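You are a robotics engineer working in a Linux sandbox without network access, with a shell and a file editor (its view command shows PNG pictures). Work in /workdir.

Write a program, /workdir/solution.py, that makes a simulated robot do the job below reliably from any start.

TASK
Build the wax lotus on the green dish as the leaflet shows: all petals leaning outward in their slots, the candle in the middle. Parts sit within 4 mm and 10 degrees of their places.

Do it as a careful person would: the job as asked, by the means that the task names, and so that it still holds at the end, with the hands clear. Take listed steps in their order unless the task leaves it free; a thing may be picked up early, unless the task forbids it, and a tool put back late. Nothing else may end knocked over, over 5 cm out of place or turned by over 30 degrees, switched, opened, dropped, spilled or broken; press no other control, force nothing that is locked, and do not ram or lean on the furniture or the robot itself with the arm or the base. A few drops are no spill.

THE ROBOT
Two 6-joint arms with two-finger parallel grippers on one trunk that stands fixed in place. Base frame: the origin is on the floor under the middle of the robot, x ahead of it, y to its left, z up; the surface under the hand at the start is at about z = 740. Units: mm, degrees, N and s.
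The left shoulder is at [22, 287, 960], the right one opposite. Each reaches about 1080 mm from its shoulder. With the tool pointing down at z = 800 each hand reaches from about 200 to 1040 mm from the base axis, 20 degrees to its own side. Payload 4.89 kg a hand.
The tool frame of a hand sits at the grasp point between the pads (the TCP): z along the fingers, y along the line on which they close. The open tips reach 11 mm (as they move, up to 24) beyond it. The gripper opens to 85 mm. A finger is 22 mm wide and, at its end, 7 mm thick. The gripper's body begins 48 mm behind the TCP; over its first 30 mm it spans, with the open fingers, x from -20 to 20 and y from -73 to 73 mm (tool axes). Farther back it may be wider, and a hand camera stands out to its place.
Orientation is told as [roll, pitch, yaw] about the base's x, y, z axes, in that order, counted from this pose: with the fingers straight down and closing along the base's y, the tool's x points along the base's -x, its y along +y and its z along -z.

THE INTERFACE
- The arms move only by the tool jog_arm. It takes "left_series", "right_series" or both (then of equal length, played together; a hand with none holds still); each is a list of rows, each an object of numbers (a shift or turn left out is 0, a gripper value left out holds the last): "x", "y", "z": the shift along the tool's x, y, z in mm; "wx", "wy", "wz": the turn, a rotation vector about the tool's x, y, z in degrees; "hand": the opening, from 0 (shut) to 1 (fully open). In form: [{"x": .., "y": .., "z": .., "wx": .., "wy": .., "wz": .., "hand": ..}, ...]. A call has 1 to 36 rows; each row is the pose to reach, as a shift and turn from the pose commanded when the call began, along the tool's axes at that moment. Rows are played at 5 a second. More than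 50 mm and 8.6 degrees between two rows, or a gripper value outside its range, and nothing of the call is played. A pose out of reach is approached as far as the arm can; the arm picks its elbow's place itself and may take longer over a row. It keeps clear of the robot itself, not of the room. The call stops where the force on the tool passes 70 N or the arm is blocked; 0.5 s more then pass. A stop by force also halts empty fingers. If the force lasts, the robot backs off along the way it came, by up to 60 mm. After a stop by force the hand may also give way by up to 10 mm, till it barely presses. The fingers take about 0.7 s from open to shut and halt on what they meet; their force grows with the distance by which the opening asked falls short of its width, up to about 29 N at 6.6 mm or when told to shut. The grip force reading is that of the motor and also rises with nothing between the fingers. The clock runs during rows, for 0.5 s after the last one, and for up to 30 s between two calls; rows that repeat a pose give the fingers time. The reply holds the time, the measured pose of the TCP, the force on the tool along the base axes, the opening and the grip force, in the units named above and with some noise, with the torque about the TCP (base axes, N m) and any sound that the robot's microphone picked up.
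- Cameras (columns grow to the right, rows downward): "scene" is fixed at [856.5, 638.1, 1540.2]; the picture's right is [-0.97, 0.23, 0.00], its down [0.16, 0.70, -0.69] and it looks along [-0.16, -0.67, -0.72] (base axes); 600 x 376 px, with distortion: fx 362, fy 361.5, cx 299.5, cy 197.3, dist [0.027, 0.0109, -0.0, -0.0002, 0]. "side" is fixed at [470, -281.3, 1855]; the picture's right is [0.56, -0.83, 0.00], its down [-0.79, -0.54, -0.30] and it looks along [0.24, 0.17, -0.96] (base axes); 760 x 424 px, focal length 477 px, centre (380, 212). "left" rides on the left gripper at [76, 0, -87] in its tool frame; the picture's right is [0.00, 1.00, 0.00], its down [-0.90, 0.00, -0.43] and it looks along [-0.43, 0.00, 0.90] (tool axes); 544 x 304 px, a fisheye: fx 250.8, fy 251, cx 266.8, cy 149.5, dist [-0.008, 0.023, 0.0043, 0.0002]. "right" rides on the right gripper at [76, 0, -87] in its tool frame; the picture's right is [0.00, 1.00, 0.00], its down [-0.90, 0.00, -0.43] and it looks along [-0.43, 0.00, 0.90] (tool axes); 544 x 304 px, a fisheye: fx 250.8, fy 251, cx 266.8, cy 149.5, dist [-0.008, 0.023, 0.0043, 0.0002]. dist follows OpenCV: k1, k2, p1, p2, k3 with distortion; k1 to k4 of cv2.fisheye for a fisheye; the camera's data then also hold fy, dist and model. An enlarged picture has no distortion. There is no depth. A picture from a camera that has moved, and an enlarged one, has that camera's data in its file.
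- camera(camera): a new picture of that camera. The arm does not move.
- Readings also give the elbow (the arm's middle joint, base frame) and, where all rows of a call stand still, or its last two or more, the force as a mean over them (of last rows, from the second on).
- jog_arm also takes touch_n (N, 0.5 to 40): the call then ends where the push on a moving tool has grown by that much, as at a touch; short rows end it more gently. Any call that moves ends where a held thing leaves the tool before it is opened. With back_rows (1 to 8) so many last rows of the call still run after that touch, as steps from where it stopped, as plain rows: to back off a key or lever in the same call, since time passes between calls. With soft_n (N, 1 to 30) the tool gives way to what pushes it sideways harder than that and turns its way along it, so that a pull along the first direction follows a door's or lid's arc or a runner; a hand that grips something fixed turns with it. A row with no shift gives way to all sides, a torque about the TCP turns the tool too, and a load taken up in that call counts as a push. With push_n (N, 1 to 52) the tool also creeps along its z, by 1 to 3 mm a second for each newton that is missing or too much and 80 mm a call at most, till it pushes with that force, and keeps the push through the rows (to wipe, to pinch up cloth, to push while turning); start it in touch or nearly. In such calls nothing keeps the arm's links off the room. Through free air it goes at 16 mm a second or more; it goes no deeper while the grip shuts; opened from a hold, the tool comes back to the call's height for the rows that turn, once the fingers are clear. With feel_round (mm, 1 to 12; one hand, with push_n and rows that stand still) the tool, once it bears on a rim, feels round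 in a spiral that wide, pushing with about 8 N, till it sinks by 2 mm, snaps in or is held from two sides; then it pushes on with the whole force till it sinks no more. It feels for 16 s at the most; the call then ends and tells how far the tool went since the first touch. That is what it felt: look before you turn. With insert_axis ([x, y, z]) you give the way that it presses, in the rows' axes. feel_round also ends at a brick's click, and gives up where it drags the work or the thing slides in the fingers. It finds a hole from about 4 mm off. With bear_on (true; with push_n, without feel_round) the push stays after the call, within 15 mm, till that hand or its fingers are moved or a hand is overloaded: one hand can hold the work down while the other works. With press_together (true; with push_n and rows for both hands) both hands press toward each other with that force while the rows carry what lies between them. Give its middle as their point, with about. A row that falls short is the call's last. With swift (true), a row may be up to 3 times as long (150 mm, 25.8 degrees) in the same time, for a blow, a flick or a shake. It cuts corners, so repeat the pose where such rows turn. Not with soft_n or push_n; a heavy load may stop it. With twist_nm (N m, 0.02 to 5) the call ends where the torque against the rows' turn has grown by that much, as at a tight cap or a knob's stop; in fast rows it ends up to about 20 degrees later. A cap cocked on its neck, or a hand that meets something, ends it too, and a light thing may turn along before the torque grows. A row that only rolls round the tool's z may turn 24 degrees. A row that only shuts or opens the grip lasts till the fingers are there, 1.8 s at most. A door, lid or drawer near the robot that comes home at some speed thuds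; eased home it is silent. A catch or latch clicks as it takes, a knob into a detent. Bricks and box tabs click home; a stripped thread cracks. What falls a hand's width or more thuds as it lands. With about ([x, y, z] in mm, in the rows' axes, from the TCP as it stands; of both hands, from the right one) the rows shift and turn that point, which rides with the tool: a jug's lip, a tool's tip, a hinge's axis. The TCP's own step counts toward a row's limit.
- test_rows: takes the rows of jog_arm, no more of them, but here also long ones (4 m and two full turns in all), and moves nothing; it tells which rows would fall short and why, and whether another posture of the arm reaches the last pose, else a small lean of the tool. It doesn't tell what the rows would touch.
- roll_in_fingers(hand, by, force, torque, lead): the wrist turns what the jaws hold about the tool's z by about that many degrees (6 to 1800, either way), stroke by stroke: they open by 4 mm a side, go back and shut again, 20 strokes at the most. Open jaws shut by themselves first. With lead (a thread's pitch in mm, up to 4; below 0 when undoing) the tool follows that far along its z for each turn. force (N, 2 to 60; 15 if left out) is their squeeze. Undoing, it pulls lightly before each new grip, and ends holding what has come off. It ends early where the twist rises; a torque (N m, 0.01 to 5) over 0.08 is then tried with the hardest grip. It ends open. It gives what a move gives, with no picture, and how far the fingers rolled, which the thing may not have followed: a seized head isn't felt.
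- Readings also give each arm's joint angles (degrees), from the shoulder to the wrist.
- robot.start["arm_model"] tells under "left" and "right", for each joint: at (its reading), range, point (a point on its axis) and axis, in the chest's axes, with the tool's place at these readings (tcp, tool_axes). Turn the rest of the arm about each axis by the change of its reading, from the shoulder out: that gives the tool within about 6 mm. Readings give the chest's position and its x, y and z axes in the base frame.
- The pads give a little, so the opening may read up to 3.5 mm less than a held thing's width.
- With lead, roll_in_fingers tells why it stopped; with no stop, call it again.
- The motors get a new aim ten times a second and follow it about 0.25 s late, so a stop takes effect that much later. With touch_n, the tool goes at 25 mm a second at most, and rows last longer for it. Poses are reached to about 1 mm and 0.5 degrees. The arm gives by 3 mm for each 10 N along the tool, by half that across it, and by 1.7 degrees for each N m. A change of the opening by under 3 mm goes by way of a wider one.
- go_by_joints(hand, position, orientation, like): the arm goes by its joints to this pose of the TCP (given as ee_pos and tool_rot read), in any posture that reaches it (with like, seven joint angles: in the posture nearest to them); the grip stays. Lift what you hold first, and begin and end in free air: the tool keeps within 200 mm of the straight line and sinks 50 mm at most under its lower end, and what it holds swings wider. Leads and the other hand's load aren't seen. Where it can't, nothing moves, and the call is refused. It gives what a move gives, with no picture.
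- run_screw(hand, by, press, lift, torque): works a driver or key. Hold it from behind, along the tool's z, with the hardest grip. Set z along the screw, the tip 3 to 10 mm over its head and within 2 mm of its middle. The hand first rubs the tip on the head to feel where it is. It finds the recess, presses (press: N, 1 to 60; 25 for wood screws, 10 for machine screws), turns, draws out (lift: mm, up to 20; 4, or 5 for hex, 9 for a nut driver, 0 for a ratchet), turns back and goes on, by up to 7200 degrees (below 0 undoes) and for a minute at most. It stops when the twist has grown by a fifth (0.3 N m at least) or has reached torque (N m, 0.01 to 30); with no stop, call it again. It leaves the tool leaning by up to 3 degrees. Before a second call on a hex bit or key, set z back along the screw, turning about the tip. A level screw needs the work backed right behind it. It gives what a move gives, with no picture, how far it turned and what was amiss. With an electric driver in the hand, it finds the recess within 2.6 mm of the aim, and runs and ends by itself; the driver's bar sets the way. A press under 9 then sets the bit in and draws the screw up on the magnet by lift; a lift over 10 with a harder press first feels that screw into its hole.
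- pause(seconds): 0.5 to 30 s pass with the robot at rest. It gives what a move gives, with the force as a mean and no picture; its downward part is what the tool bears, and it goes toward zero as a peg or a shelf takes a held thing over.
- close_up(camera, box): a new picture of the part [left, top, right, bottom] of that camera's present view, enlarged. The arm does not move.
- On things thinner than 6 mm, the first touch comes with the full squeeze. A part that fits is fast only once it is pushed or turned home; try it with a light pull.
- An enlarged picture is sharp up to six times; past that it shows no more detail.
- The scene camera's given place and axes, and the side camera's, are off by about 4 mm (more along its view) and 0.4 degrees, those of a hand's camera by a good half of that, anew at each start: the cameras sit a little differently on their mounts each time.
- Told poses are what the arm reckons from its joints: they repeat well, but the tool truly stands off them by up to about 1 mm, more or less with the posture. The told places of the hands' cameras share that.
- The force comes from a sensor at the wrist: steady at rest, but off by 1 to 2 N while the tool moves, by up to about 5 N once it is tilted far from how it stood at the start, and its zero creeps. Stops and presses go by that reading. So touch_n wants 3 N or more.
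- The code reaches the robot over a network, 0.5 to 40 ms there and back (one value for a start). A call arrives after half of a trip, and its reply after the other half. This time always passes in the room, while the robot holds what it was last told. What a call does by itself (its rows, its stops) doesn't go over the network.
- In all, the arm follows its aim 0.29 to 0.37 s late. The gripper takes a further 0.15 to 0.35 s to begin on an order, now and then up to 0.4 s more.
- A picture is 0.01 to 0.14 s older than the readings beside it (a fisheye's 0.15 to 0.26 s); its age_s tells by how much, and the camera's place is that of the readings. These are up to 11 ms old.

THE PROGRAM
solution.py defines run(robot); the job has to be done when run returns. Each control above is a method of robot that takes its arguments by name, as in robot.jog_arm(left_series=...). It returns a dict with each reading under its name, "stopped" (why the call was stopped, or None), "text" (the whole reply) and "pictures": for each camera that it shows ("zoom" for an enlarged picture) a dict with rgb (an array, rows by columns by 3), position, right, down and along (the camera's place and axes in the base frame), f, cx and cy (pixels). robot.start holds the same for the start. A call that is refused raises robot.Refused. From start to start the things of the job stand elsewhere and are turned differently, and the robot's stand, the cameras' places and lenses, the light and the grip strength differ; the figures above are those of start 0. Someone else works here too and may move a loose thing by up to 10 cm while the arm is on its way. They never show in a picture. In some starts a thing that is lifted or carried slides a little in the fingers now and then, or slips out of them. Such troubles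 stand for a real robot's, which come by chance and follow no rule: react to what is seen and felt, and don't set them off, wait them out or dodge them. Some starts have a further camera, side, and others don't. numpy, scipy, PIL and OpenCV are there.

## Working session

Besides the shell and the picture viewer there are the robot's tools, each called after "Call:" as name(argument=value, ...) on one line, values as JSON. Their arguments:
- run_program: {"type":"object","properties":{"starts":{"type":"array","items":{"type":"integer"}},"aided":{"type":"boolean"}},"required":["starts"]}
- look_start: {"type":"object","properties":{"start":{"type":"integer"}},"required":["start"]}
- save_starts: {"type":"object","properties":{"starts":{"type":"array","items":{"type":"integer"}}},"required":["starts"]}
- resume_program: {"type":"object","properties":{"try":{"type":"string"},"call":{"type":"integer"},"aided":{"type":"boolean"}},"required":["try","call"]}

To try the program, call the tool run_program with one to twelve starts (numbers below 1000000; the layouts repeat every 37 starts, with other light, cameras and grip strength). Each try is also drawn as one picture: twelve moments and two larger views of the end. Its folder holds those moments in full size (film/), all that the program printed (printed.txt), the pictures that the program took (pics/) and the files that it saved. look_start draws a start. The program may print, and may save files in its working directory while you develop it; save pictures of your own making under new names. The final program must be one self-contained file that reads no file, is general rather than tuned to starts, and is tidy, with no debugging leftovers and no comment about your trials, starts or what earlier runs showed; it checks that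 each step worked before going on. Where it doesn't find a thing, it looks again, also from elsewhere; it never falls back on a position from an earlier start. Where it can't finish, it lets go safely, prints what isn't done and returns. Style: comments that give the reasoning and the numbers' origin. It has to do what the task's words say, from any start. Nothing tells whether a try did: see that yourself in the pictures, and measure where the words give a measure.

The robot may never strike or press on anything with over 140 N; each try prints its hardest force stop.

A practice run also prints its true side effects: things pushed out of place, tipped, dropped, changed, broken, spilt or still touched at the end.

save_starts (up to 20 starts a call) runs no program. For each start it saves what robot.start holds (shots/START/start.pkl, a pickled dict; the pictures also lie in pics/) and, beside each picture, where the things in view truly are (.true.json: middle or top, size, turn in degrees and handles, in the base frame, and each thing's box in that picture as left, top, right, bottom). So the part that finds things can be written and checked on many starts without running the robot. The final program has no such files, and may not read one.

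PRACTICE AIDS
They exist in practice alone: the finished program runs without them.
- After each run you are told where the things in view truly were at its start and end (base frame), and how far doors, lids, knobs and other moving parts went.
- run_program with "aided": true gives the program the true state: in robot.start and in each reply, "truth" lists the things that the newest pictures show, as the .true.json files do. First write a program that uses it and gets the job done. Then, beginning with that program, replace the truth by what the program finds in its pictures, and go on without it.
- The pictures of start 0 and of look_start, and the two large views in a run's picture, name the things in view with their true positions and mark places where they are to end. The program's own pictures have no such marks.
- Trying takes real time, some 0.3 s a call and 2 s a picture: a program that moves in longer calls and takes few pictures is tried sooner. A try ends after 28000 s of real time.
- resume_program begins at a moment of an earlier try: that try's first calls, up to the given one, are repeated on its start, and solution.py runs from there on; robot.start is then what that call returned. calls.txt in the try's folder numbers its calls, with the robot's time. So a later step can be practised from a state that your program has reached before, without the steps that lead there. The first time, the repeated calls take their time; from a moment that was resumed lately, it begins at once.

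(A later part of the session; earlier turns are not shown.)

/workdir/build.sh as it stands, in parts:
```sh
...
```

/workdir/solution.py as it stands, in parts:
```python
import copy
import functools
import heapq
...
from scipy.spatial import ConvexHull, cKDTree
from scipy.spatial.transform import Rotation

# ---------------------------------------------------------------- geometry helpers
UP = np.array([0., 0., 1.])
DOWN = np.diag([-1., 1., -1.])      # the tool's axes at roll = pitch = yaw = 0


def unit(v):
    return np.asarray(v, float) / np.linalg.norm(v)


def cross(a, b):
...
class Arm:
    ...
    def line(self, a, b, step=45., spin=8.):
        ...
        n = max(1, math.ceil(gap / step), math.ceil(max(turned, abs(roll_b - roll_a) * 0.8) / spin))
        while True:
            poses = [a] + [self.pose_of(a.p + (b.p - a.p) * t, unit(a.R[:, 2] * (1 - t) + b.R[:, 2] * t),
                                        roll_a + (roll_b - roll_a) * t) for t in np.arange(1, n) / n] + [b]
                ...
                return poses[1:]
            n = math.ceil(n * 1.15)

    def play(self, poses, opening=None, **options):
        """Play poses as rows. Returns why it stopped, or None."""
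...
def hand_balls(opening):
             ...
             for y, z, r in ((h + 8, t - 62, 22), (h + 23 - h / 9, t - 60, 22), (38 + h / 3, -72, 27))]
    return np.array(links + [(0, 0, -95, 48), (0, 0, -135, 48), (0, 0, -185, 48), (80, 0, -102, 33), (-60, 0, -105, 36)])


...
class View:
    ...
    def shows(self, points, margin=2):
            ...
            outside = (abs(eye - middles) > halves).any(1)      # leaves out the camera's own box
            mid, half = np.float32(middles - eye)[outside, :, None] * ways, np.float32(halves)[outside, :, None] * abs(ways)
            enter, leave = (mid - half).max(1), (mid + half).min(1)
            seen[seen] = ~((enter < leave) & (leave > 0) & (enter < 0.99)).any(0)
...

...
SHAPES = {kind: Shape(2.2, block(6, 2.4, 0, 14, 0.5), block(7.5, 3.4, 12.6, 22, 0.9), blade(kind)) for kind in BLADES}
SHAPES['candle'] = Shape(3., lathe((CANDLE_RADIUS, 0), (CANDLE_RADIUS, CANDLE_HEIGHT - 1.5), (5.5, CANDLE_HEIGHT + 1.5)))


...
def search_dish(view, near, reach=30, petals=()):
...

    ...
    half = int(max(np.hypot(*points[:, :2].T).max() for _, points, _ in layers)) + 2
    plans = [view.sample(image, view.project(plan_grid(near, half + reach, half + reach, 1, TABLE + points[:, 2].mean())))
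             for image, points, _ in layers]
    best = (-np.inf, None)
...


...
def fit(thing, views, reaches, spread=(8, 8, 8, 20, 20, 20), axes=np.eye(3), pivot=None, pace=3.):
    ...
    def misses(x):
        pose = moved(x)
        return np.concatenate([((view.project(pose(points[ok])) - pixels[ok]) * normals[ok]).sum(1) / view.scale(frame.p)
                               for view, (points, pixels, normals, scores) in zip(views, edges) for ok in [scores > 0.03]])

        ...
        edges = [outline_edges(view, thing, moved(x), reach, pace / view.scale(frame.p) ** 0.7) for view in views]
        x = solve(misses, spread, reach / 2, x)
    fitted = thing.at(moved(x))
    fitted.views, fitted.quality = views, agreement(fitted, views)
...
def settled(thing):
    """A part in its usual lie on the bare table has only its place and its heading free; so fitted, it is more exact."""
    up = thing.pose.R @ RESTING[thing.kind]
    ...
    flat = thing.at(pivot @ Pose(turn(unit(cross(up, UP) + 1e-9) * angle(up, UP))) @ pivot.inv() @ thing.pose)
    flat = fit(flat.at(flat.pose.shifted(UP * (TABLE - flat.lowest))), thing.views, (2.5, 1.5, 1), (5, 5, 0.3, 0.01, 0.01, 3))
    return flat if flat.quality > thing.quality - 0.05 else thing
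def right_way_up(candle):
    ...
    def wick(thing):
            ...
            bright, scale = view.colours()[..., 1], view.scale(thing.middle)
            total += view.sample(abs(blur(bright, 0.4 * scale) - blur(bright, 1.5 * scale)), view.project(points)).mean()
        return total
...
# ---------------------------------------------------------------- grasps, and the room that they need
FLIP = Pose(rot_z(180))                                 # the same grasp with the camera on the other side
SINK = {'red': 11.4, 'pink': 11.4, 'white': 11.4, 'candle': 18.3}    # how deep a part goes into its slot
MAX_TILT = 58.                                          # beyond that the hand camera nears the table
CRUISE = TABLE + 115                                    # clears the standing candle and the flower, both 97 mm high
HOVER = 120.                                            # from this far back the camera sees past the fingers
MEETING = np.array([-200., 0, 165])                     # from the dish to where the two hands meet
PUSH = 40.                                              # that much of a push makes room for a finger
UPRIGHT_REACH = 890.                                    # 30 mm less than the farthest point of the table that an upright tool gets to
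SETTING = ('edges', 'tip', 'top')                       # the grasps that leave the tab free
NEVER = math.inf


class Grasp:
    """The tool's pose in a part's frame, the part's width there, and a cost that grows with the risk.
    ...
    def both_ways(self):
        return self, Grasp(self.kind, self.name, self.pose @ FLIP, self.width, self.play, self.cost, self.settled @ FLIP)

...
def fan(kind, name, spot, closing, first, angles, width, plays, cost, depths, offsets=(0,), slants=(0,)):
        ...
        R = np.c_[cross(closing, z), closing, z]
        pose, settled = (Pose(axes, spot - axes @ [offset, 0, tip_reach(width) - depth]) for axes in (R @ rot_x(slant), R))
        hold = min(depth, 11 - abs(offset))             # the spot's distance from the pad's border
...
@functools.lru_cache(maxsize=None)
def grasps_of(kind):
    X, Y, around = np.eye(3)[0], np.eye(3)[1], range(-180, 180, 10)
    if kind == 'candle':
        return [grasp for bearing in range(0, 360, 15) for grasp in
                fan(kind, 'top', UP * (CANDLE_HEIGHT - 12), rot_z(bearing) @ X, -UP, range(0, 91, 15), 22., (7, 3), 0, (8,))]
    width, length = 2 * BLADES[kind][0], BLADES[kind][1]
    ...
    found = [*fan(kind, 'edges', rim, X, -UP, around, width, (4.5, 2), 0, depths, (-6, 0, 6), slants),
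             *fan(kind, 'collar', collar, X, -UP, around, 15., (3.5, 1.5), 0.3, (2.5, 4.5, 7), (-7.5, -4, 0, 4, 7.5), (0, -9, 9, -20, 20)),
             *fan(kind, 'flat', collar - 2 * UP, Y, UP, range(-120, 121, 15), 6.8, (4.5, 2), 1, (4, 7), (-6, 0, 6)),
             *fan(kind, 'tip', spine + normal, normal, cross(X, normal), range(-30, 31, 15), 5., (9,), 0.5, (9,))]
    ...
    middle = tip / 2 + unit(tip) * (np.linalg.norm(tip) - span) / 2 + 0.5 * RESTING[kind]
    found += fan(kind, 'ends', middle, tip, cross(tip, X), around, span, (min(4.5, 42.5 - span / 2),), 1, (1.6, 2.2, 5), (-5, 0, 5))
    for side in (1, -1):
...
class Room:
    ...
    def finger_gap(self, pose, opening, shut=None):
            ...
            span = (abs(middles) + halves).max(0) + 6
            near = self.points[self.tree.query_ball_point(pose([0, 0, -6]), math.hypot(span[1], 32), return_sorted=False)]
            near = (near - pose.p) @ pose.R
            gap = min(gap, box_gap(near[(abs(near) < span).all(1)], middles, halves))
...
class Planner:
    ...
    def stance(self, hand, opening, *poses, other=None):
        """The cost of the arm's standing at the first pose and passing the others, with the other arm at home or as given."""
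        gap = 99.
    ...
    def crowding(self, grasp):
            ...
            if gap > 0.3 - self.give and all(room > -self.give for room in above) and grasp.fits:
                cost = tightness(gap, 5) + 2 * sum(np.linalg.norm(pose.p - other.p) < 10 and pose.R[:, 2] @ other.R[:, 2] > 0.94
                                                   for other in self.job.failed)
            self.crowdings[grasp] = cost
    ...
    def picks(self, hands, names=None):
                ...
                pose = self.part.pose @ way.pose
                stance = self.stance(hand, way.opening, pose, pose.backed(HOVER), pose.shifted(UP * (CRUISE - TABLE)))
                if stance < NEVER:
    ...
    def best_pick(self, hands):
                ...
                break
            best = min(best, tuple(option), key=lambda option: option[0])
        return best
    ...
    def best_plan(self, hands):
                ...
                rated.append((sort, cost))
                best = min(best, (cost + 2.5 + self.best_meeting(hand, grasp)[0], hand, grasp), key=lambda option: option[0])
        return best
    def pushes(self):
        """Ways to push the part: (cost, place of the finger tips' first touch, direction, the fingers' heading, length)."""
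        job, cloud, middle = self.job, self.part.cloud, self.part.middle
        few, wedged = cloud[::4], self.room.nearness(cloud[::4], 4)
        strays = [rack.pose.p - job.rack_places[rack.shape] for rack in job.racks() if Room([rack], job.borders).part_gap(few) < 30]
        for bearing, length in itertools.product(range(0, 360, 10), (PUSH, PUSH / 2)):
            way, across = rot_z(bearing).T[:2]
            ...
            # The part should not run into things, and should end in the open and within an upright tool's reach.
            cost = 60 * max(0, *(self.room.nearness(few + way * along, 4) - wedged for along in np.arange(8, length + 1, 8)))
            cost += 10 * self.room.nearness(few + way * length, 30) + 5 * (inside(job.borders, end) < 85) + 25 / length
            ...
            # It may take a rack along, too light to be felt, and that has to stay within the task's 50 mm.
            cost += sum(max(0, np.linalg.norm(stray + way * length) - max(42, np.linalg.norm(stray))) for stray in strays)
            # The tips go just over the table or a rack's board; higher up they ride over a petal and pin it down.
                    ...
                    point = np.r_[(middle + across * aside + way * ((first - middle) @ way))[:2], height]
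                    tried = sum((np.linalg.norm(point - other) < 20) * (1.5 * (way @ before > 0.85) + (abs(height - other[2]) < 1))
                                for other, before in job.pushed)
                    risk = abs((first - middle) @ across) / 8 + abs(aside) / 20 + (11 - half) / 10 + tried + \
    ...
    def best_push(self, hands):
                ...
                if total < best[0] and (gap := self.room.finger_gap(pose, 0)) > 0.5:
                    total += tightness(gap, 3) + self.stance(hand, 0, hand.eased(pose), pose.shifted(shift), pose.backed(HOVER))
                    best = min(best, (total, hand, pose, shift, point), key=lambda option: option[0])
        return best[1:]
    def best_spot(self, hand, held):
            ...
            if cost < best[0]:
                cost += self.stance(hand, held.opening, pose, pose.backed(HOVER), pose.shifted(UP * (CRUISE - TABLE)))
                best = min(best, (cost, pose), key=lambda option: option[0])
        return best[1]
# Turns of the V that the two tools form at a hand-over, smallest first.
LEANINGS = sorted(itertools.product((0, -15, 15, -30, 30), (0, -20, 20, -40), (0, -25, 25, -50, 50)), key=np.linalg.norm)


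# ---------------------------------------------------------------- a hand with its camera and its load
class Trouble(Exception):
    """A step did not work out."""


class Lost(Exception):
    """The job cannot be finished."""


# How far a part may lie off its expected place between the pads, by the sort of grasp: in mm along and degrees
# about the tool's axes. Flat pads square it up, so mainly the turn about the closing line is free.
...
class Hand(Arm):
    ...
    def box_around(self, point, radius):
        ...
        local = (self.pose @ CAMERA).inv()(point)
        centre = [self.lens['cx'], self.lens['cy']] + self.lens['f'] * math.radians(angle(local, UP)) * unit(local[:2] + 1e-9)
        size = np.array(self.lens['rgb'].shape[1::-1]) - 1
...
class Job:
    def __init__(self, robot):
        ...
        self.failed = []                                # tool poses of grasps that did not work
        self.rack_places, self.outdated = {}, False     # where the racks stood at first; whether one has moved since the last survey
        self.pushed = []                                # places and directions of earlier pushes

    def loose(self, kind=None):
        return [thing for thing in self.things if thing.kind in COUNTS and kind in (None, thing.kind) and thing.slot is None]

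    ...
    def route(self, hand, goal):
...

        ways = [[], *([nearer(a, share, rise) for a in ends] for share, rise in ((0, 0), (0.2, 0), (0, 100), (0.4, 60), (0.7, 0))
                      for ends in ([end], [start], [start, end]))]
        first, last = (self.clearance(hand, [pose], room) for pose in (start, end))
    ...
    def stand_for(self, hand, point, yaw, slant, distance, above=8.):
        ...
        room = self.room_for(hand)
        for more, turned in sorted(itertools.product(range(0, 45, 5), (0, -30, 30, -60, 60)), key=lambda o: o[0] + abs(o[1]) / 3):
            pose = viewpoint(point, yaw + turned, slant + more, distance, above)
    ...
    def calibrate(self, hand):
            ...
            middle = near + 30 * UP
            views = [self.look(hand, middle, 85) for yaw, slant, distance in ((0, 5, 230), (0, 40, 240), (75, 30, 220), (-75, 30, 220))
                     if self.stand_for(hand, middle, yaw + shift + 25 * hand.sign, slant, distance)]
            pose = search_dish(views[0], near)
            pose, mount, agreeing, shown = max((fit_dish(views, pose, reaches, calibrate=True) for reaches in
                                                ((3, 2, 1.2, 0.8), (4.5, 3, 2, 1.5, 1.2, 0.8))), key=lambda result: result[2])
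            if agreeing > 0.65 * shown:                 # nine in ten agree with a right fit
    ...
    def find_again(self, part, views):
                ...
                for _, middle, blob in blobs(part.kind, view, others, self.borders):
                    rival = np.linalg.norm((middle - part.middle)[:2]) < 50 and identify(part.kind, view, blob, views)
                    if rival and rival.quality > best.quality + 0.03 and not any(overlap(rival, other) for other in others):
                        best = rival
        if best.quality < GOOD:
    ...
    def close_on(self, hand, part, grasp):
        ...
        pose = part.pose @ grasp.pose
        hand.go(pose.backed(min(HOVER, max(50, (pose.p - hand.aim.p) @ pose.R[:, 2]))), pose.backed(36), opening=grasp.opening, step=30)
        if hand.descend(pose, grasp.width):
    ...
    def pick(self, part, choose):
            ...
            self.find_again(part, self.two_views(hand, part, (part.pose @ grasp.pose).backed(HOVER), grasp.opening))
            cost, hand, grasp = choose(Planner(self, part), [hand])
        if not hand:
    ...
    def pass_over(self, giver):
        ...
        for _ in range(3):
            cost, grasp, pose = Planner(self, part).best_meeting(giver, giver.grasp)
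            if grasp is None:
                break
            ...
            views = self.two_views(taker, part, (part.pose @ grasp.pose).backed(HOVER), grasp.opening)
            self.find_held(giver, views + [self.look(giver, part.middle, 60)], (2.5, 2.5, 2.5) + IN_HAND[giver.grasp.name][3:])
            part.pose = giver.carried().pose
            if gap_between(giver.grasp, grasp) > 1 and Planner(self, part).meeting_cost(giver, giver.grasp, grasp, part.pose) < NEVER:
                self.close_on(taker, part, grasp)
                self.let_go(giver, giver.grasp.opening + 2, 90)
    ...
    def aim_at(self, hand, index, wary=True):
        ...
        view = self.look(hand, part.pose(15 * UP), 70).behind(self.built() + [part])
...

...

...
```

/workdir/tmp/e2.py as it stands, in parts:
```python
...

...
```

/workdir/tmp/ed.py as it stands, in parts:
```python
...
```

```bash
cd /workdir; cp -r src src_019; cat > tmp/e13.py <<'EOF'
from ed import *
sub('head','import copy\n','''"""Build the wax lotus on the green dish: 8 red, 6 pink and 5 white petals from the outside in, then the candle.

All is seen through the hand cameras, which are first calibrated on the dish's slots. Parts, racks and leaflet are
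found by fitting their shapes to several views. For each part a planner picks a hand, a grasp and a free slot; a part
that cannot go in as it lies is passed to the other hand, laid down anew or pushed into the open first. Over the slot,
part and dish are measured in one picture; the part is set in by feel and checked once the fingers have left it.
Lengths are in mm, angles in degrees and forces in N.
"""
import copy
''')
sub('hand','''    return np.array(links + [(0, 0, -95, 48), (0, 0, -135, 48), (0, 0, -185, 48), (80, 0, -102, 33), (-60, 0, -105, 36)])''',
'''    body = [(0, 0, -95, 48), (0, 0, -135, 48), (0, 0, -185, 48), (80, 0, -102, 33), (-60, 0, -105, 36)]
    return np.array(links + body)''')
sub('cam','''            mid, half = np.float32(middles - eye)[outside, :, None] * ways, np.float32(halves)[outside, :, None] * abs(ways)
''','''            mid = np.float32(middles - eye)[outside, :, None] * ways
            half = np.float32(halves)[outside, :, None] * abs(ways)
''')
sub('shapes','''SHAPES['candle'] = Shape(3., lathe((CANDLE_RADIUS, 0), (CANDLE_RADIUS, CANDLE_HEIGHT - 1.5), (5.5, CANDLE_HEIGHT + 1.5)))''',
'''SHAPES['candle'] = Shape(3., lathe((CANDLE_RADIUS, 0), (CANDLE_RADIUS, CANDLE_HEIGHT - 1.5),
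                                   (CANDLE_RADIUS / 2, CANDLE_HEIGHT + 1.5)))''')
sub('dish','''    plans = [view.sample(image, view.project(plan_grid(near, half + reach, half + reach, 1, TABLE + points[:, 2].mean())))
             for image, points, _ in layers]''','''    grid = plan_grid(near, half + reach, half + reach, 1, TABLE)
    plans = [view.sample(image, view.project(grid + UP * points[:, 2].mean())) for image, points, _ in layers]''')
sub('find','''        return np.concatenate([((view.project(pose(points[ok])) - pixels[ok]) * normals[ok]).sum(1) / view.scale(frame.p)
                               for view, (points, pixels, normals, scores) in zip(views, edges) for ok in [scores > 0.03]])''',
'''        return np.concatenate([((view.project(pose(points)) - pixels) * normals).sum(1) / view.scale(frame.p)
                               for view, (points, pixels, normals) in zip(views, edges)])''')
sub('find','''        x = solve(misses, spread, reach / 2, x)
    fitted''','''        edges = [[values[scores > 0.03] for values in found] for *found, scores in edges]     # the rest is grain
        x = solve(misses, spread, reach / 2, x)
    fitted''')
sub('find','''"""A part in its usual lie on the bare table has only its place and its heading free; so fitted, it is more exact."""''',
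'''"""A part in its usual lie on the bare table has only its place and heading free; so fitted, it is more exact."""''')
sub('find','''    flat = fit(flat.at(flat.pose.shifted(UP * (TABLE - flat.lowest))), thing.views, (2.5, 1.5, 1), (5, 5, 0.3, 0.01, 0.01, 3))''',
'''    flat = flat.at(flat.pose.shifted(UP * (TABLE - flat.lowest)))
    flat = fit(flat, thing.views, (2.5, 1.5, 1), (5, 5, 0.3, 0.01, 0.01, 3))''')
sub('find','''            total += view.sample(abs(blur(bright, 0.4 * scale) - blur(bright, 1.5 * scale)), view.project(points)).mean()''',
'''            detail = abs(blur(bright, 0.4 * scale) - blur(bright, 1.5 * scale))
            total += view.sample(detail, view.project(points)).mean()''')
between('plan','FLIP = ','NEVER = ','''FLIP = Pose(rot_z(180))                 # the same grasp with the camera on the other side
SINK = {'red': 11.4, 'pink': 11.4, 'white': 11.4, 'candle': 18.3}    # how deep a part goes into its slot
MAX_TILT = 58.                          # beyond that the hand camera nears the table
CRUISE = TABLE + 115                    # clears the standing candle and the flower, both 97 mm high
HOVER = 120.                            # from this far back the camera sees past the fingers
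MEETING = np.array([-200., 0, 165])     # from the dish to where the two hands meet, clear of the red petals
PUSH = 40.                              # that much of a push makes room for a finger
UPRIGHT_REACH = 890.                    # from the shoulder; 30 mm less than an upright tool gets on the table
SETTING = ('edges', 'tip', 'top')       # the grasps that leave the tab free
''')
sub('plan','''        return self, Grasp(self.kind, self.name, self.pose @ FLIP, self.width, self.play, self.cost, self.settled @ FLIP)''',
'''        flipped = Grasp(self.kind, self.name, self.pose @ FLIP, self.width, self.play, self.cost, self.settled @ FLIP)
        return self, flipped''')
sub('plan','''        pose, settled = (Pose(axes, spot - axes @ [offset, 0, tip_reach(width) - depth]) for axes in (R @ rot_x(slant), R))''',
'''        on_pad = [offset, 0, tip_reach(width) - depth]
        pose, settled = (Pose(axes, spot - axes @ on_pad) for axes in (R @ rot_x(slant), R))''')
sub('plan','''def grasps_of(kind):
    X, Y''','''def grasps_of(kind):
    """All grasps on a part. The candle is taken by its top. A petal is taken across its blade's edges, across its
    collar or flat on it, flat on the blade's tip or side, or from end to end; the less sure a hold, the more it costs.
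    """
    X, Y''')
sub('plan','''        return [grasp for bearing in range(0, 360, 15) for grasp in
                fan(kind, 'top', UP * (CANDLE_HEIGHT - 12), rot_z(bearing) @ X, -UP, range(0, 91, 15), 22., (7, 3), 0, (8,))]''',
'''        top, width = UP * (CANDLE_HEIGHT - 12), 2 * CANDLE_RADIUS
        return [grasp for bearing in range(0, 360, 15)
                for grasp in fan(kind, 'top', top, rot_z(bearing) @ X, -UP, range(0, 91, 15), width, (7, 3), 0, (8,))]''')
sub('plan','''             *fan(kind, 'collar', collar, X, -UP, around, 15., (3.5, 1.5), 0.3, (2.5, 4.5, 7), (-7.5, -4, 0, 4, 7.5), (0, -9, 9, -20, 20)),''',
'''             *fan(kind, 'collar', collar, X, -UP, around, 15., (3.5, 1.5), 0.3, (2.5, 4.5, 7), (-7.5, -4, 0, 4, 7.5),
                  (0, -9, 9, -20, 20)),''')
sub('plan','''    found += fan(kind, 'ends', middle, tip, cross(tip, X), around, span, (min(4.5, 42.5 - span / 2),), 1, (1.6, 2.2, 5), (-5, 0, 5))''',
'''    play = min(4.5, 42.5 - span / 2)
    found += fan(kind, 'ends', middle, tip, cross(tip, X), around, span, (play,), 1, (1.6, 2.2, 5), (-5, 0, 5))''')
sub('plan','''            near = self.points[self.tree.query_ball_point(pose([0, 0, -6]), math.hypot(span[1], 32), return_sorted=False)]
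            near = (near - pose.p) @ pose.R''','''            near = self.tree.query_ball_point(pose([0, 0, -6]), math.hypot(span[1], 32), return_sorted=False)
            near = (self.points[near] - pose.p) @ pose.R''')
sub('plan','''        """The cost of the arm's standing at the first pose and passing the others, with the other arm at home or as given."""''',
'''        """The cost of standing at the first pose and passing the rest, with the other arm at home or as given."""''')
sub('plan','''                cost = tightness(gap, 5) + 2 * sum(np.linalg.norm(pose.p - other.p) < 10 and pose.R[:, 2] @ other.R[:, 2] > 0.94
                                                   for other in self.job.failed)''',
'''                alike = lambda other: np.linalg.norm(pose.p - other.p) < 10 and angle(pose.R[:, 2], other.R[:, 2]) < 20
                cost = tightness(gap, 5) + 2 * sum(map(alike, self.job.failed))''')
sub('plan','''                best = min(best, (cost + 2.5 + self.best_meeting(hand, grasp)[0], hand, grasp), key=lambda option: option[0])''',
'''                best = min(best, (cost + 2.5 + self.best_meeting(hand, grasp)[0], hand, grasp), key=by_cost)''')
sub('plan','key=lambda option: option[0]','key=by_cost',0)
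sub('job','key=lambda option: option[0]','key=by_cost',0)
sub('plan','''class Grasp:''','''def by_cost(option):
    return option[0]


class Grasp:''')
sub('plan','''        """Ways to push the part: (cost, place of the finger tips' first touch, direction, the fingers' heading, length)."""''',
'''        """Ways to push the part: (cost, where the finger tips first touch it, direction, their heading, length)."""''')
sub('plan','''        strays = [rack.pose.p - job.rack_places[rack.shape] for rack in job.racks() if Room([rack], job.borders).part_gap(few) < 30]''',
'''        strays = [rack.pose.p - job.rack_places[rack.shape] for rack in job.racks()
                  if Room([rack], job.borders).part_gap(few) < 30]''')
sub('plan','''            cost = 60 * max(0, *(self.room.nearness(few + way * along, 4) - wedged for along in np.arange(8, length + 1, 8)))''',
'''            steps = np.arange(8, length + 1, 8)
            cost = 60 * max(0, *(self.room.nearness(few + way * along, 4) - wedged for along in steps))''')
sub('plan','''            cost += sum(max(0, np.linalg.norm(stray + way * length) - max(42, np.linalg.norm(stray))) for stray in strays)''',
'''            for stray in strays:
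                cost += max(0, np.linalg.norm(stray + way * length) - max(42, np.linalg.norm(stray)))''')
sub('plan','''                    tried = sum((np.linalg.norm(point - other) < 20) * (1.5 * (way @ before > 0.85) + (abs(height - other[2]) < 1))
                                for other, before in job.pushed)''',
'''                    tried = sum(1.5 * (way @ before > 0.85) + (abs(height - other[2]) < 1)
                                for other, before in job.pushed if np.linalg.norm(point - other) < 20)''')
sub('plan','''                    total += tightness(gap, 3) + self.stance(hand, 0, hand.eased(pose), pose.shifted(shift), pose.backed(HOVER))
                    best = min(best, (total, hand, pose, shift, point), key=by_cost)''',
'''                    stance = self.stance(hand, 0, hand.eased(pose), pose.shifted(shift), pose.backed(HOVER))
                    best = min(best, (total + tightness(gap, 3) + stance, hand, pose, shift, point), key=by_cost)''')
sub('plan','''                cost += self.stance(hand, held.opening, pose, pose.backed(HOVER), pose.shifted(UP * (CRUISE - TABLE)))
''','''                cost += self.stance(hand, held.opening, pose, pose.backed(HOVER), pose.shifted(LIFT))
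''')
sub('plan','pose.backed(HOVER), pose.shifted(UP * (CRUISE - TABLE)))','pose.backed(HOVER), pose.shifted(LIFT))')
sub('plan','''HOVER = 120. ''','''LIFT = UP * (CRUISE - TABLE)
HOVER = 120. ''')
sub('plan','''LEANINGS = sorted(itertools.product((0, -15, 15, -30, 30), (0, -20, 20, -40), (0, -25, 25, -50, 50)), key=np.linalg.norm)''',
'''LEANINGS = sorted(itertools.product((0, -15, 15, -30, 30), (0, -20, 20, -40), (0, -25, 25, -50, 50)),
                  key=np.linalg.norm)''')
# job
sub('job','''        centre = [self.lens['cx'], self.lens['cy']] + self.lens['f'] * math.radians(angle(local, UP)) * unit(local[:2] + 1e-9)''',
'''        off_axis = math.radians(angle(local, UP)) * unit(local[:2] + 1e-9)
        centre = [self.lens['cx'], self.lens['cy']] + self.lens['f'] * off_axis''')
sub('job','''        self.rack_places, self.outdated = {}, False     # where the racks stood at first; whether one has moved since the last survey
''','''        self.rack_places = {}                           # where the racks stood at first
        self.outdated = False                           # whether a rack has been moved since the last survey
''')
sub('job','''        self.pushed = []                                # places and directions of earlier pushes
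''','''        self.pushed = []                                # places and directions of earlier pushes
        # What a step can end in. The last three come of measuring a thing that no picture shows.
        self.setbacks = (Trouble, robot.Refused, ValueError, IndexError, cv2.error)
''')
sub('job','''        return [thing for thing in self.things if thing.kind in COUNTS and kind in (None, thing.kind) and thing.slot is None]''',
'''        return [thing for thing in self.things if thing.kind in ([kind] if kind else COUNTS) and thing.slot is None]''')
sub('job','''        ways = [[], *([nearer(a, share, rise) for a in ends] for share, rise in ((0, 0), (0.2, 0), (0, 100), (0.4, 60), (0.7, 0))
                      for ends in ([end], [start], [start, end]))]''',
'''        ways = [[], *([nearer(pose, share, rise) for pose in ends]
                      for share, rise in ((0, 0), (0.2, 0), (0, 100), (0.4, 60), (0.7, 0))
                      for ends in ([end], [start], [start, end]))]''')
sub('job','''        for more, turned in sorted(itertools.product(range(0, 45, 5), (0, -30, 30, -60, 60)), key=lambda o: o[0] + abs(o[1]) / 3):''',
'''        changes = itertools.product(range(0, 45, 5), (0, -30, 30, -60, 60))
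        for more, turned in sorted(changes, key=lambda change: change[0] + abs(change[1]) / 3):''')
sub('job','''            views = [self.look(hand, middle, 85) for yaw, slant, distance in ((0, 5, 230), (0, 40, 240), (75, 30, 220), (-75, 30, 220))
''','''            views = [self.look(hand, middle, 85)
                     for yaw, slant, distance in ((0, 5, 230), (0, 40, 240), (75, 30, 220), (-75, 30, 220))
''')
sub('job','''            pose, mount, agreeing, shown = max((fit_dish(views, pose, reaches, calibrate=True) for reaches in
                                                ((3, 2, 1.2, 0.8), (4.5, 3, 2, 1.5, 1.2, 0.8))), key=lambda result: result[2])''',
'''            fits = [fit_dish(views, pose, reaches, calibrate=True)
                    for reaches in ((3, 2, 1.2, 0.8), (4.5, 3, 2, 1.5, 1.2, 0.8))]
            pose, mount, agreeing, shown = max(fits, key=lambda result: result[2])''')
sub('job','''                    rival = np.linalg.norm((middle - part.middle)[:2]) < 50 and identify(part.kind, view, blob, views)
                    if rival and rival.quality > best.quality + 0.03 and not any(overlap(rival, other) for other in others):
                        best = rival''','''                    rival = np.linalg.norm((middle - part.middle)[:2]) < 50 and identify(part.kind, view, blob, views)
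                    if rival and rival.quality > best.quality + 0.03:
                        best = best if any(overlap(rival, other) for other in others) else rival''')
sub('job','''        hand.go(pose.backed(min(HOVER, max(50, (pose.p - hand.aim.p) @ pose.R[:, 2]))), pose.backed(36), opening=grasp.opening, step=30)''',
'''        distance = np.clip((pose.p - hand.aim.p) @ pose.R[:, 2], 50, HOVER)
        hand.go(pose.backed(distance), pose.backed(36), opening=grasp.opening, step=30)''')
sub('job','''            cost, hand, grasp = choose(Planner(self, part), [hand])''','''            _, hand, grasp = choose(Planner(self, part), [hand])''')
sub('job',"""grasp.name, 'cost', cost, 'tilt'""","""grasp.name, 'cost', _, 'tilt'""")
sub('job','''            cost, grasp, pose = Planner(self, part).best_meeting(giver, giver.grasp)
            note('meeting', cost,''','''            _, grasp, pose = Planner(self, part).best_meeting(giver, giver.grasp)
            note('meeting', _,''')
sub('job','''            self.find_held(giver, views + [self.look(giver, part.middle, 60)], (2.5, 2.5, 2.5) + IN_HAND[giver.grasp.name][3:])
            part.pose = giver.carried().pose
            if gap_between(giver.grasp, grasp) > 1 and Planner(self, part).meeting_cost(giver, giver.grasp, grasp, part.pose) < NEVER:
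''','''            views.append(self.look(giver, part.middle, 60))
            self.find_held(giver, views, (2.5, 2.5, 2.5) + IN_HAND[giver.grasp.name][3:])
            part.pose = giver.carried().pose
            cost = Planner(self, part).meeting_cost(giver, giver.grasp, grasp, part.pose)
            if cost < NEVER and gap_between(giver.grasp, grasp) > 1:
''')
sub('job','''        dish, _, agreeing, shown = fit_dish([view], self.dish.pose, (2.5, 1.5, 0.8), (1.2, 1.2, 0.7, 0.3))
        note('dish', dish.p - self.dish.pose.p, agreeing, shown)  # DEBUG''','''        dish, *_ = fit_dish([view], self.dish.pose, (2.5, 1.5, 0.8), (1.2, 1.2, 0.7, 0.3))
        note('dish', dish.p - self.dish.pose.p, *_[1:])  # DEBUG''')
sub('job','''        short = hand.feel(pose.shifted(-5 * UP))
        note('put down', pose.p, short)  # DEBUG''','''        hand.feel(pose.shifted(-5 * UP))
        note('put down', pose.p, hand.pose.p[2] - pose.p[2] + 5)  # DEBUG''')
sub('job','''            short = hand.feel(hand.aim.shifted(shift))
            note('pushed', short, hand.force, hand.pose.p)  # DEBUG''','''            hand.feel(hand.aim.shifted(shift))
            note('pushed', (pose.p + shift - hand.pose.p) @ unit(shift), hand.force, hand.pose.p)  # DEBUG''')
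sub('job','''            self.find_again(part, self.two_views(hand, part, hand.eased(Pose(pose.R, part.middle).backed(HOVER)), 60))''',
'''            hover = hand.eased(Pose(pose.R, part.middle).backed(HOVER))
            self.find_again(part, self.two_views(hand, part, hover, 60))''')
sub('job','''        return room.part_gap(part.cloud) < 8 or room.covers(part) or \\
            Planner(self, part, ring).best_pick(self.hands)[0] > min(5.5, Planner(self, part).best_pick(self.hands)[0] + 1)''',
'''        cost = lambda more: Planner(self, part, more).best_pick(self.hands)[0]
        return room.part_gap(part.cloud) < 8 or room.covers(part) or cost(ring) > min(5.5, cost([]) + 1)''')
sub('job','''        """Leave the hands empty and clear of the work. If no free patch can be reached, a part is set down on the spot."""
        for attempt in range(2):''','''        """Leave the hands empty and clear of the work. With no free patch in reach, a part is set down on the spot."""
        for _ in range(2):''')
sub('job','''            except (Trouble, self.robot.Refused):
''','''            except self.setbacks:
''')
sub('job','''            except (Trouble, self.robot.Refused) as trouble:
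                print('trouble:', str(trouble)[:120])
''','''            except self.setbacks as trouble:
                print('trouble:', str(trouble)[:120])
                blame(trouble)  # DEBUG
''')
between('job','    def first_look(self):','    def build(self):','''    def first_look(self):
        """Calibrate both cameras and survey the table."""
        for shift in (0, 40, -40):
            try:
                views = []
                for hand in self.hands:
                    self.calibrate(hand)
                    views += self.sweep(hand, shift)
                return self.take_stock(views)
            except self.setbacks as trouble:
                print('trouble:', str(trouble)[:120])
                blame(trouble)  # DEBUG
        raise Lost('the table could not be surveyed')

''')
sub('job','''    def build(self):
''','''    def build(self):
        """Fill the slots ring by ring, in the leaflet's order, till a last look finds all in place."""
''')
sub('job','except (Trouble, Lost, robot.Refused) as reason:','except Lost as reason:')
sub('kin','''        while True:
            poses = [a] +''','''        while n < 400:
            poses = [a] +''')
sub('kin','''            n = math.ceil(n * 1.15)
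''','''            n = math.ceil(n * 1.15)
        raise Trouble('the wrist would have to flip')
''')
sub('job','''class Trouble(Exception):
    """A step did not work out."""


class Lost(Exception):
    """The job cannot be finished."""


''','')
sub('head','''from scipy.spatial.transform import Rotation
''','''from scipy.spatial.transform import Rotation


class Trouble(Exception):
    """A step did not work out."""


class Lost(Exception):
    """The job cannot be finished."""

''')
sub('debug','def dump(entry):','''def blame(e):
    if not isinstance(e, Trouble): note('TRACE', traceback.format_exc()); builtins.print('TRACE', traceback.format_exc()[-400:])
def dump(entry):''')
EOF
cd tmp && python e13.py && cd .. && ./build.sh final && awk 'length>120 {print FNR": "$0}' solution.py; sed -n 1,40p solution.py; tail -c 1200 solution.py
```

```text
2254 solution.py
1469:         free = np.minimum.reduce([free, inside(job.borders, spots), np.linalg.norm(spots - job.dish.pose.p, axis=1) - 130])
"""Build the wax lotus on the green dish: 8 red, 6 pink and 5 white petals from the outside in, then the candle.

All is seen through the hand cameras, which are first calibrated on the dish's slots. Parts, racks and leaflet are
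found by fitting their shapes to several views. For each part a planner picks a hand, a grasp and a free slot; a part
that cannot go in as it lies is passed to the other hand, laid down anew or pushed into the open first. Over the slot,
part and dish are measured in one picture; the part is set in by feel and checked once the fingers have left it.
Lengths are in mm, angles in degrees and forces in N.
"""
import copy
import functools
import heapq
import itertools
import math

import cv2
import numpy as np
from scipy.sparse import csr_matrix
from scipy.spatial import ConvexHull, cKDTree
from scipy.spatial.transform import Rotation


class Trouble(Exception):
    """A step did not work out."""


class Lost(Exception):
    """The job cannot be finished."""


# ---------------------------------------------------------------- geometry helpers
UP = np.array([0., 0., 1.])
DOWN = np.diag([-1., 1., -1.])      # the tool's axes at roll = pitch = yaw = 0


def unit(v):
    return np.asarray(v, float) / np.linalg.norm(v)


def cross(a, b):
    return np.array([a[1] * b[2] - a[2] * b[1], a[2] * b[0] - a[0] * b[2], a[0] * b[1] - a[1] * b[0]])
      except self.setbacks as trouble:
                print('trouble:', str(trouble)[:120])
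                streak += 1
                if streak > 10:
                    break
        raise Lost('too many steps have failed')

    def finish(self):
        """Leave the hands empty and clear of the work. With no free patch in reach, a part is set down on the spot."""
        for _ in range(2):
            try:
                return self.empty_hands()
            except self.setbacks:
                for hand in self.hands:
                    if hand.part:
                        hand.move(hand.aim.shifted(UP * (TABLE - hand.carried().lowest)), step=4, touch_n=4)
                        hand.grip(min(85, hand.width + 15))
                        hand.part = None
                    hand.move(hand.raised(hand.aim), step=15)


def run(robot):
    job = Job(robot)
    try:
        job.first_look()
        job.build()
        print('the lotus is built')
    except Lost as reason:
        missing = {kind: len(job.free_slots(kind)) for kind in COUNTS} if job.dish else COUNTS
        print(f'not done ({reason}); parts missing from the dish: {missing}')
    finally:
        job.finish()
```

```bash
cd /workdir; cat > tmp/e14.py <<'EOF'
from ed import *
sub('plan','''        free = np.minimum.reduce([free, inside(job.borders, spots), np.linalg.norm(spots - job.dish.pose.p, axis=1) - 130])''',
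'''        off_flower = np.linalg.norm(spots - job.dish.pose.p, axis=1) - 130
        free = np.minimum.reduce([free, off_flower, inside(job.borders, spots)])''')
EOF
cd tmp && python e14.py; cd ..; ./build.sh final; cat > tmp/lint.py <<'EOF'
import ast,builtins,re,symtable
src=open('/workdir/solution.py').read();t=ast.parse(src)
words=re.findall(r'[A-Za-z_]\w*',re.sub(r'#.*','',re.sub(r'""".*?"""','',src,flags=re.S)))
from collections import Counter
C=Counter(words)
print('once:',[w for w in C if C[w]==1 and any(isinstance(n,(ast.FunctionDef,ast.ClassDef)) and n.name==w or isinstance(n,ast.Name) and n.id==w and isinstance(n.ctx,ast.Store) or isinstance(n,ast.Attribute) and n.attr==w and isinstance(n.ctx,ast.Store) for n in ast.walk(t))])
for f in ast.walk(t):
    if isinstance(f,ast.FunctionDef):
        st={n.id for n in ast.walk(f) if isinstance(n,ast.Name) and isinstance(n.ctx,ast.Store)}|{a.arg for a in f.args.args}
        ld={n.id for n in ast.walk(f) if isinstance(n,ast.Name) and isinstance(n.ctx,ast.Load)}
        if st-ld-{'_','self'}: print(f.name,st-ld-{'_','self'})
top=symtable.symtable(src,'s','exec');G={s.get_name() for s in top.get_symbols() if s.is_assigned() or s.is_imported()}
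def walk(s):
    for x in s.get_symbols():
        if x.is_global() and x.get_name() not in G and not hasattr(builtins,x.get_name()): print('undefined',s.get_name(),x.get_name())
    for c in s.get_children(): walk(c)
walk(top)
print('long',[i+1 for i,l in enumerate(src.split('\n')) if len(l)>120])
EOF
python tmp/lint.py; ./build.sh; cat tmp/simplan.py | head -30; cat tmp/scan.py | head -20
```

```text
2255 solution.py
once: ['__matmul__', '__call__', 'run']
rim_score {'inside'}
green_spot {'count'}
blobs {'count'}
stencils {'weights'}
long []
2353 solution.py
from world import *
import os
for s in map(int,sys.argv[1:]):
    job=world(s);out=[];t00=time.time()
    for n in range(40):
        kind=next((k for k in COUNTS if job.free_slots(k)),None)
        if not kind: break
        t0=time.time();mv=job.next_move(kind);t1=time.time()-t0
        if not mv: out.append(f'STUCK {[(p.middle,p.pose.R[2]) for p in job.loose(kind)]}');break
        m,part=mv;P=Planner(job,part)
        if os.environ.get("V"): print(n,out[-1:],round(t1,1),flush=True)
        if m==job.nudge:
            h,pose,sh=P.best_push(job.hands);part.moves+=1;out.append(f'[DRAG {part.kind[0]} {part.middle} {sh} ({t1:.0f}s)]');part.pose=part.pose.shifted(sh)
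        elif m==job.move_aside:
            part.moves+=1
            c,h,gr=P.best_pick(job.hands);pose=P.best_spot(h,gr);part.pose=pose@gr.settled.inv();out.append(f'[aside {part.kind[0]} {gr.name} {c:.1f} ({t1:.0f}s)]')
        else:
            c,h,gr=P.best_plan(job.hands);cs,i,mouth=P.best_slot(h,gr);txt=f'{part.kind[0]}{h.side[0].upper()} {gr.name}'
            if cs>=6 or gr.name not in('edges','tip','top'):
                cm,g2,pose=P.best_meeting(h,gr);cs,i,mouth=P.best_slot(h.other,g2);txt+=f'>{g2.name}'
            part.pose,part.slot=seated(kind,mouths_of(kind,job.dish.pose)[i]),i;out.append(f'{txt} {c:.1f}/{cs:.1f}'+(f' ({t1:.0f}s)' if t1>2.5 else ''))
    print(s,round(time.time()-t00),'|'.join(out))
from lib import *
import time,json
g=load('head','kin','hand','cam','shapes','dish','find');globals().update(g)
np.set_printoptions(suppress=True,linewidth=220)
SZ={'red':[0,28,27.4],'pink':[0,17,34.4],'white':[0,5,33.5]}
out={}
try: out=pickle.load(open('tmp/worlds.pkl','rb'))
except: pass
for s in map(int,sys.argv[1:]):
    V,D,A=survey(g,s)
    G=plan_grid(D.p,480,680,4,TABLE)
    B=find_borders(V,G);t0=time.time();F=find_leaflet(V,G);sc=LOG[-1][1]
    for v in V: v.screens.append(leaflet_screen(F))
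    things=[F]+find_racks(V,G+[0,0,8]);print(round(sc,2),round(time.time()-t0),end=' ');t0=time.time();LOG.clear()
    pz=discover(V,things,B)
    T=json.load(open(f'shots/{s}/pics/000_scene.true.json'))['things']
    try: T+=json.load(open(f'shots/{s}/pics/000_side.true.json'))['things']
    except: pass
    print(s,{k:sum(t.kind==k for t in things) for k in COUNTS},'tries',len(LOG),'t',round(time.time()-t0),'puzzles',[(k,m[:2].round().tolist()) for k,m in pz][:8])
    for t in things:
```

```bash
cd /workdir; cat > tmp/e15.py <<'EOF'
from ed import *
sub('shapes','turns, rows, cells, weights = [], [], [], []','turns, rows, cells = [], [], []')
sub('dish',"count, labels = cv2.connectedComponents(np.uint8(view.share('green') > 0.7))","labels = cv2.connectedComponents(np.uint8(view.share('green') > 0.7))[1]")
sub('find',"count, labels = cv2.connectedComponents(cv2.morphologyEx(np.uint8(mask), cv2.MORPH_OPEN, np.ones((size, size))))","labels = cv2.connectedComponents(cv2.morphologyEx(np.uint8(mask), cv2.MORPH_OPEN, np.ones((size, size))))[1]")
EOF
cd tmp && python e15.py; cd ..; ./build.sh final; python tmp/lint.py; ./build.sh; cat tmp/pushes.py | head -30; timeout 500 python tmp/scan.py 0 2>&1 | tail -5 | cut -c1-250
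```

```text
2255 solution.py
once: ['__matmul__', '__call__', 'run']
rim_score {'inside'}
long []
2353 solution.py
from rl import *
import re,glob
cases=[('017_start17',85),('017_start17',218),('017_start17',536),('017_start4',82),('017_start4',232),('017_start4',251),('017_start19',158),('017_start5',94)]
for r in sorted(glob.glob('/workdir/runs/016_start*')):
    t=open(r+'/log.txt').read().split('\n');seen=[]
    for k,l in enumerate(t):
        if '## pushing' in l and k+1<len(t) and (m:=re.search(r'views \[(\d+)',t[k+1])):
            if not seen or int(m[1])-seen[-1]>25: cases.append((r.split('/')[-1],int(m[1])))
            seen.append(int(m[1]))
ims=[];labs=[]
for run,i in cases[:16]:
    L=Log(run);job=L.job(i);f=L.fit_of(i)
    if f:
        th=Thing(f[2],Pose(*f[4]));part=min(job.loose(f[2]),key=lambda p:np.linalg.norm(p.middle-th.middle));part.pose=settled(th).on_table() if 0 else th.on_table()
    else: part=job.loose('white')[0]
    t0=time.time();hand,pose,shift,point=Planner(job,part).best_push(job.hands)
    im=np.full((320,320,3),255,np.uint8);c=part.middle;z=1.6
    px=lambda p:np.round(np.c_[160-(p[:,1]-c[1])*z,160-(p[:,0]-c[0])*z]).astype(int)
    for t in job.things:
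        cl=t.cloud;cl=cl[np.argsort(cl[:,2])];cl=cl[cl[:,2]<800]
        for (u,v),h in zip(px(cl),cl[:,2]):
            k=int(max(0,220-(h-740)*7));cv2.circle(im,(int(u),int(v)),2,(255,k,k) if t is part else (k,k,k),-1)
    if hand:
        w=pose(hand_wires(0,0)[:216]);
        for u,v in px(w): cv2.circle(im,(int(u),int(v)),1,(0,160,0),-1)
        a,b=px(np.array([point,point+shift]));cv2.arrowedLine(im,tuple(map(int,a)),tuple(map(int,b)),(255,0,255),1)
    print(run,i,part.kind,part.middle,hand and (hand.side,point,shift,round(tilt_of(pose))),round(time.time()-t0,1))
    ims.append(im[...,::-1].copy());labs.append(f'{run} {i} '+(f'h{point[2]-740:.0f}' if hand else 'none'))
grid(ims,4,'/workdir/tmp/o.png',labels=labs)
Traceback (most recent call last):
  File "/workdir/tmp/scan.py", line 12, in <module>
    B=find_borders(V,G);t0=time.time();F=find_leaflet(V,G);sc=LOG[-1][1]
                                                              ^^^
NameError: name 'LOG' is not defined
```

```bash
cd /workdir; cat tmp/rl.py | head -50; timeout 400 python tmp/pushes.py 2>&1 | tail -8 | cut -c1-200
```

```text
# run-log loader:  L=Log('014_start0'); L.view(id); L.fits ; CLI: python tmp/rl.py RUN id id ...  (draws last fit that used each view)
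from world import *
class Log:
    def __init__(s,run):
        s.raw={};s.fits=[];s.run=run
        with open(f'/workdir/runs/{run}/log.pkl','rb') as f:
            while True:
                try: e=pickle.load(f)
                except EOFError: break
                if e[0]=='view': s.raw[e[1]]=e
                elif e[0]=='fit': s.fits.append(e)
    def things(s,i):
        out=[]
        for k,R,p,slot,n in s.raw[i][9]:
            t=thing(k,R,p,n);t.slot=slot;out.append(t)
        return out
    def hands(s,i): return [(Pose(R,p),w) for R,p,w in s.raw[i][8]]
    def view(s,i):
        _,_,side,png,pic,table,mount,off,hands,things,borders=s.raw[i][:11]
        pic=dict(pic,rgb=cv2.imdecode(png,1))
        scr=[(Pose(R,p),hand_boxes(round(w))) for R,p,w in hands]+[leaflet_screen(t) for t in s.things(i) if t.kind=='paper']
        v=View(pic,table,s.hands(i)[int(side=='left')][0],Pose(*mount),scr);v.id=i;v.side=side
        return v
    def fit_of(s,i):
        fs=[f for f in s.fits if i in f[7]]
        return fs[0] if fs else None
    def job(s,i):
        job=new_job(int(s.run.split('start')[1]));job.things=s.things(i);job.borders=s.raw[i][10]
        job.dish=job.things[0];job.leaflet=next((t for t in job.things if t.kind=='paper'),None)
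        job.rack_places={r.shape:r.pose.p for r in job.racks()}
        return job
def draw(v,ts,r=55,size=300,img=None,cols=((0,0,255),(255,160,0),(0,255,0))):
    t=ts[0];im=crop(v,v.picture['rgb'] if img is None else img,t.middle,r,size);c=v.project(t.middle);z=size/(2*r*v.scale(t.middle))
    if im.ndim==2: im=np.dstack([np.uint8(im*255)]*3)
    for u,col in zip(ts,cols):
        pts=u.shape.outline(v.project(u.pose(u.shape.vertices)),2.5*v.scale(u.middle))[0]
        sh=v.shows(u.pose(pts))
        for p,k in zip((v.project(u.pose(pts))-c)*z+size/2,sh): cv2.circle(im,tuple(np.round(np.clip(p,-1e4,1e4)*4).astype(int)),4 if k else 1,col,-1,cv2.LINE_AA,2)
    return im
if __name__=='__main__':
    import os
    ims=[];labs=[]
    for a in sys.argv[1:]:
        if 'start' in a: L=Log(a);continue
        i=int(a);v=L.view(i);f=L.fit_of(i)
        if f and not os.environ.get('RAW'):
            v.pose=Pose(v.pose.R,f[8][f[7].index(i)])
            ims.append(draw(v,[Thing(f[2],Pose(*f[4])),Thing(f[2],Pose(*f[5]))][:int(os.environ.get('N',2))],r=int(os.environ.get('R',55)),size=int(os.environ.get('S',320))));labs.append(f'{i} {f[1]} {f[6]:.2f}')
        else:
            S=int(os.environ.get('S',320));ims.append(cv2.resize(v.picture['rgb'],(S,S*v.size[1]//v.size[0]),interpolation=cv2.INTER_AREA));labs.append(str(i))
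    L=Log(run);job=L.job(i);f=L.fit_of(i)
                   ~~~~~^^^
  File "/workdir/tmp/rl.py", line 28, in job
    job=new_job(int(s.run.split('start')[1]));job.things=s.things(i);job.borders=s.raw[i][10]
  File "/workdir/tmp/world.py", line 9, in new_job
    job=Job(types.SimpleNamespace(start=pickle.load(open(f'/workdir/shots/{s%20}/start.pkl','rb'))))
  File "<string>", line 1611, in __init__
AttributeError: 'types.SimpleNamespace' object has no attribute 'Refused'
```

```bash
cd /workdir; sed -i "s/types.SimpleNamespace(start=/types.SimpleNamespace(Refused=KeyError,start=/" tmp/world.py; cat tmp/world.py | head -20; cat > tmp/t1.py <<'EOF'
from rl import *
L=Log('019_start11')
for i in (22,40,94,152,223):
    job=L.job(i);f=L.fit_of(i);V=[L.view(k).behind([t for t in job.things if t.kind!='paper' and np.linalg.norm(t.middle-Thing(f[2],Pose(*f[5])).middle)>1]) for k in f[7]]
    part=min(job.loose(f[2]),key=lambda p:np.linalg.norm(p.middle-Thing(f[2],Pose(*f[5])).middle))
    job.find_again(part,V);P=Planner(job,part);t0=time.time()
    c,h,g=P.best_plan(job.hands);c2,h2,g2=P.best_pick(job.hands)
    print(i,f[6],part.kind,part.middle,c,g and g.name,c2,g2 and P.best_spot(h2,g2).p,job.in_the_way(part),P.best_push(job.hands)[2:] if i==223 else '',time.time()-t0)
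EOF
timeout 400 python tmp/t1.py 2>&1 | tail -12 | cut -c1-200
```

```text
from lib import *
import time,types
g=load('head','kin','hand','cam','shapes','dish','find','plan','job');g['note']=g['snap']=lambda *a:None;globals().update(g)
np.set_printoptions(suppress=True,linewidth=220,precision=1)
def rack_of(n): return [s for r in RACKS for s in [rack_shape(*r)] if len(s.vertices)==n][0]
WEDGE=Shape(8.,hull([[x-32,y,z] for y in (-213,213) for x,z in ((0,0),(138,284),(145,284),(145,0))]));DS=dish_shape()
def thing(k,R,p,n): return Thing(k,Pose(R,p),WEDGE if k=='paper' else rack_of(n) if k=='wood' else DS if k=='green' else None)
def new_job(s):
    job=Job(types.SimpleNamespace(Refused=KeyError,start=pickle.load(open(f'/workdir/shots/{s%20}/start.pkl','rb'))))
    for h in job.hands: h.pose=h.aim=h.home
    job.rack_places={r.shape:r.pose.p for r in job.racks()}
    return job
def world(s):
    B,D,T=pickle.load(open('/workdir/tmp/worlds.pkl','rb'))[s];job=new_job(s)
    job.borders=B;job.dish=Thing('green',Pose(D[0],[*D[1][:2],740]),DS);job.things=[job.dish]+[thing(k,R,p,n) for k,R,p,q,n in T]
    for t in job.things:
        if t.kind=='candle' and t.pose.R[2,2]<0: t.pose=t.pose@Pose(rot_x(180),UP*87)
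        if t.kind in COUNTS: t.pose=t.on_table()
    job.rack_places={r.shape:r.pose.p for r in job.racks()}
    return job
22 0.925969305194783 candle [ 802.5 -109.2  783. ] 0.003933661282850504 top 0.003933661282850504 [460.3 -55.3 829.9] True  0.37435483932495117
40 0.8971588875042893 red [763.4 176.5 758.6] 2.487919109550287 edges 1.9497407379295195 [437.5 177.7 770.6] False  1.0293450355529785
94 0.8991409629393803 red [1057.2  269.7  752.5] 7.6292133198994225 collar 2.931183788866668 [462.2 153.  772. ] False  12.789504289627075
152 0.9651170214327184 pink [ 773.  -329.5  759.8] 8.246550912672152 collar 2.8388859062444345 [ 467.3 -162.   793.6] False  4.388632774353027
223 0.8354865760993024 white [ 905.2 -124.2  744.3] 4.854482917323479 collar 1.6879860079674647 [ 442.4 -162.9  764.9] False (array([ 16.4, -45.1,   0. ]), array([898.2, -93.3, 741.4])) 1.265040874481
```

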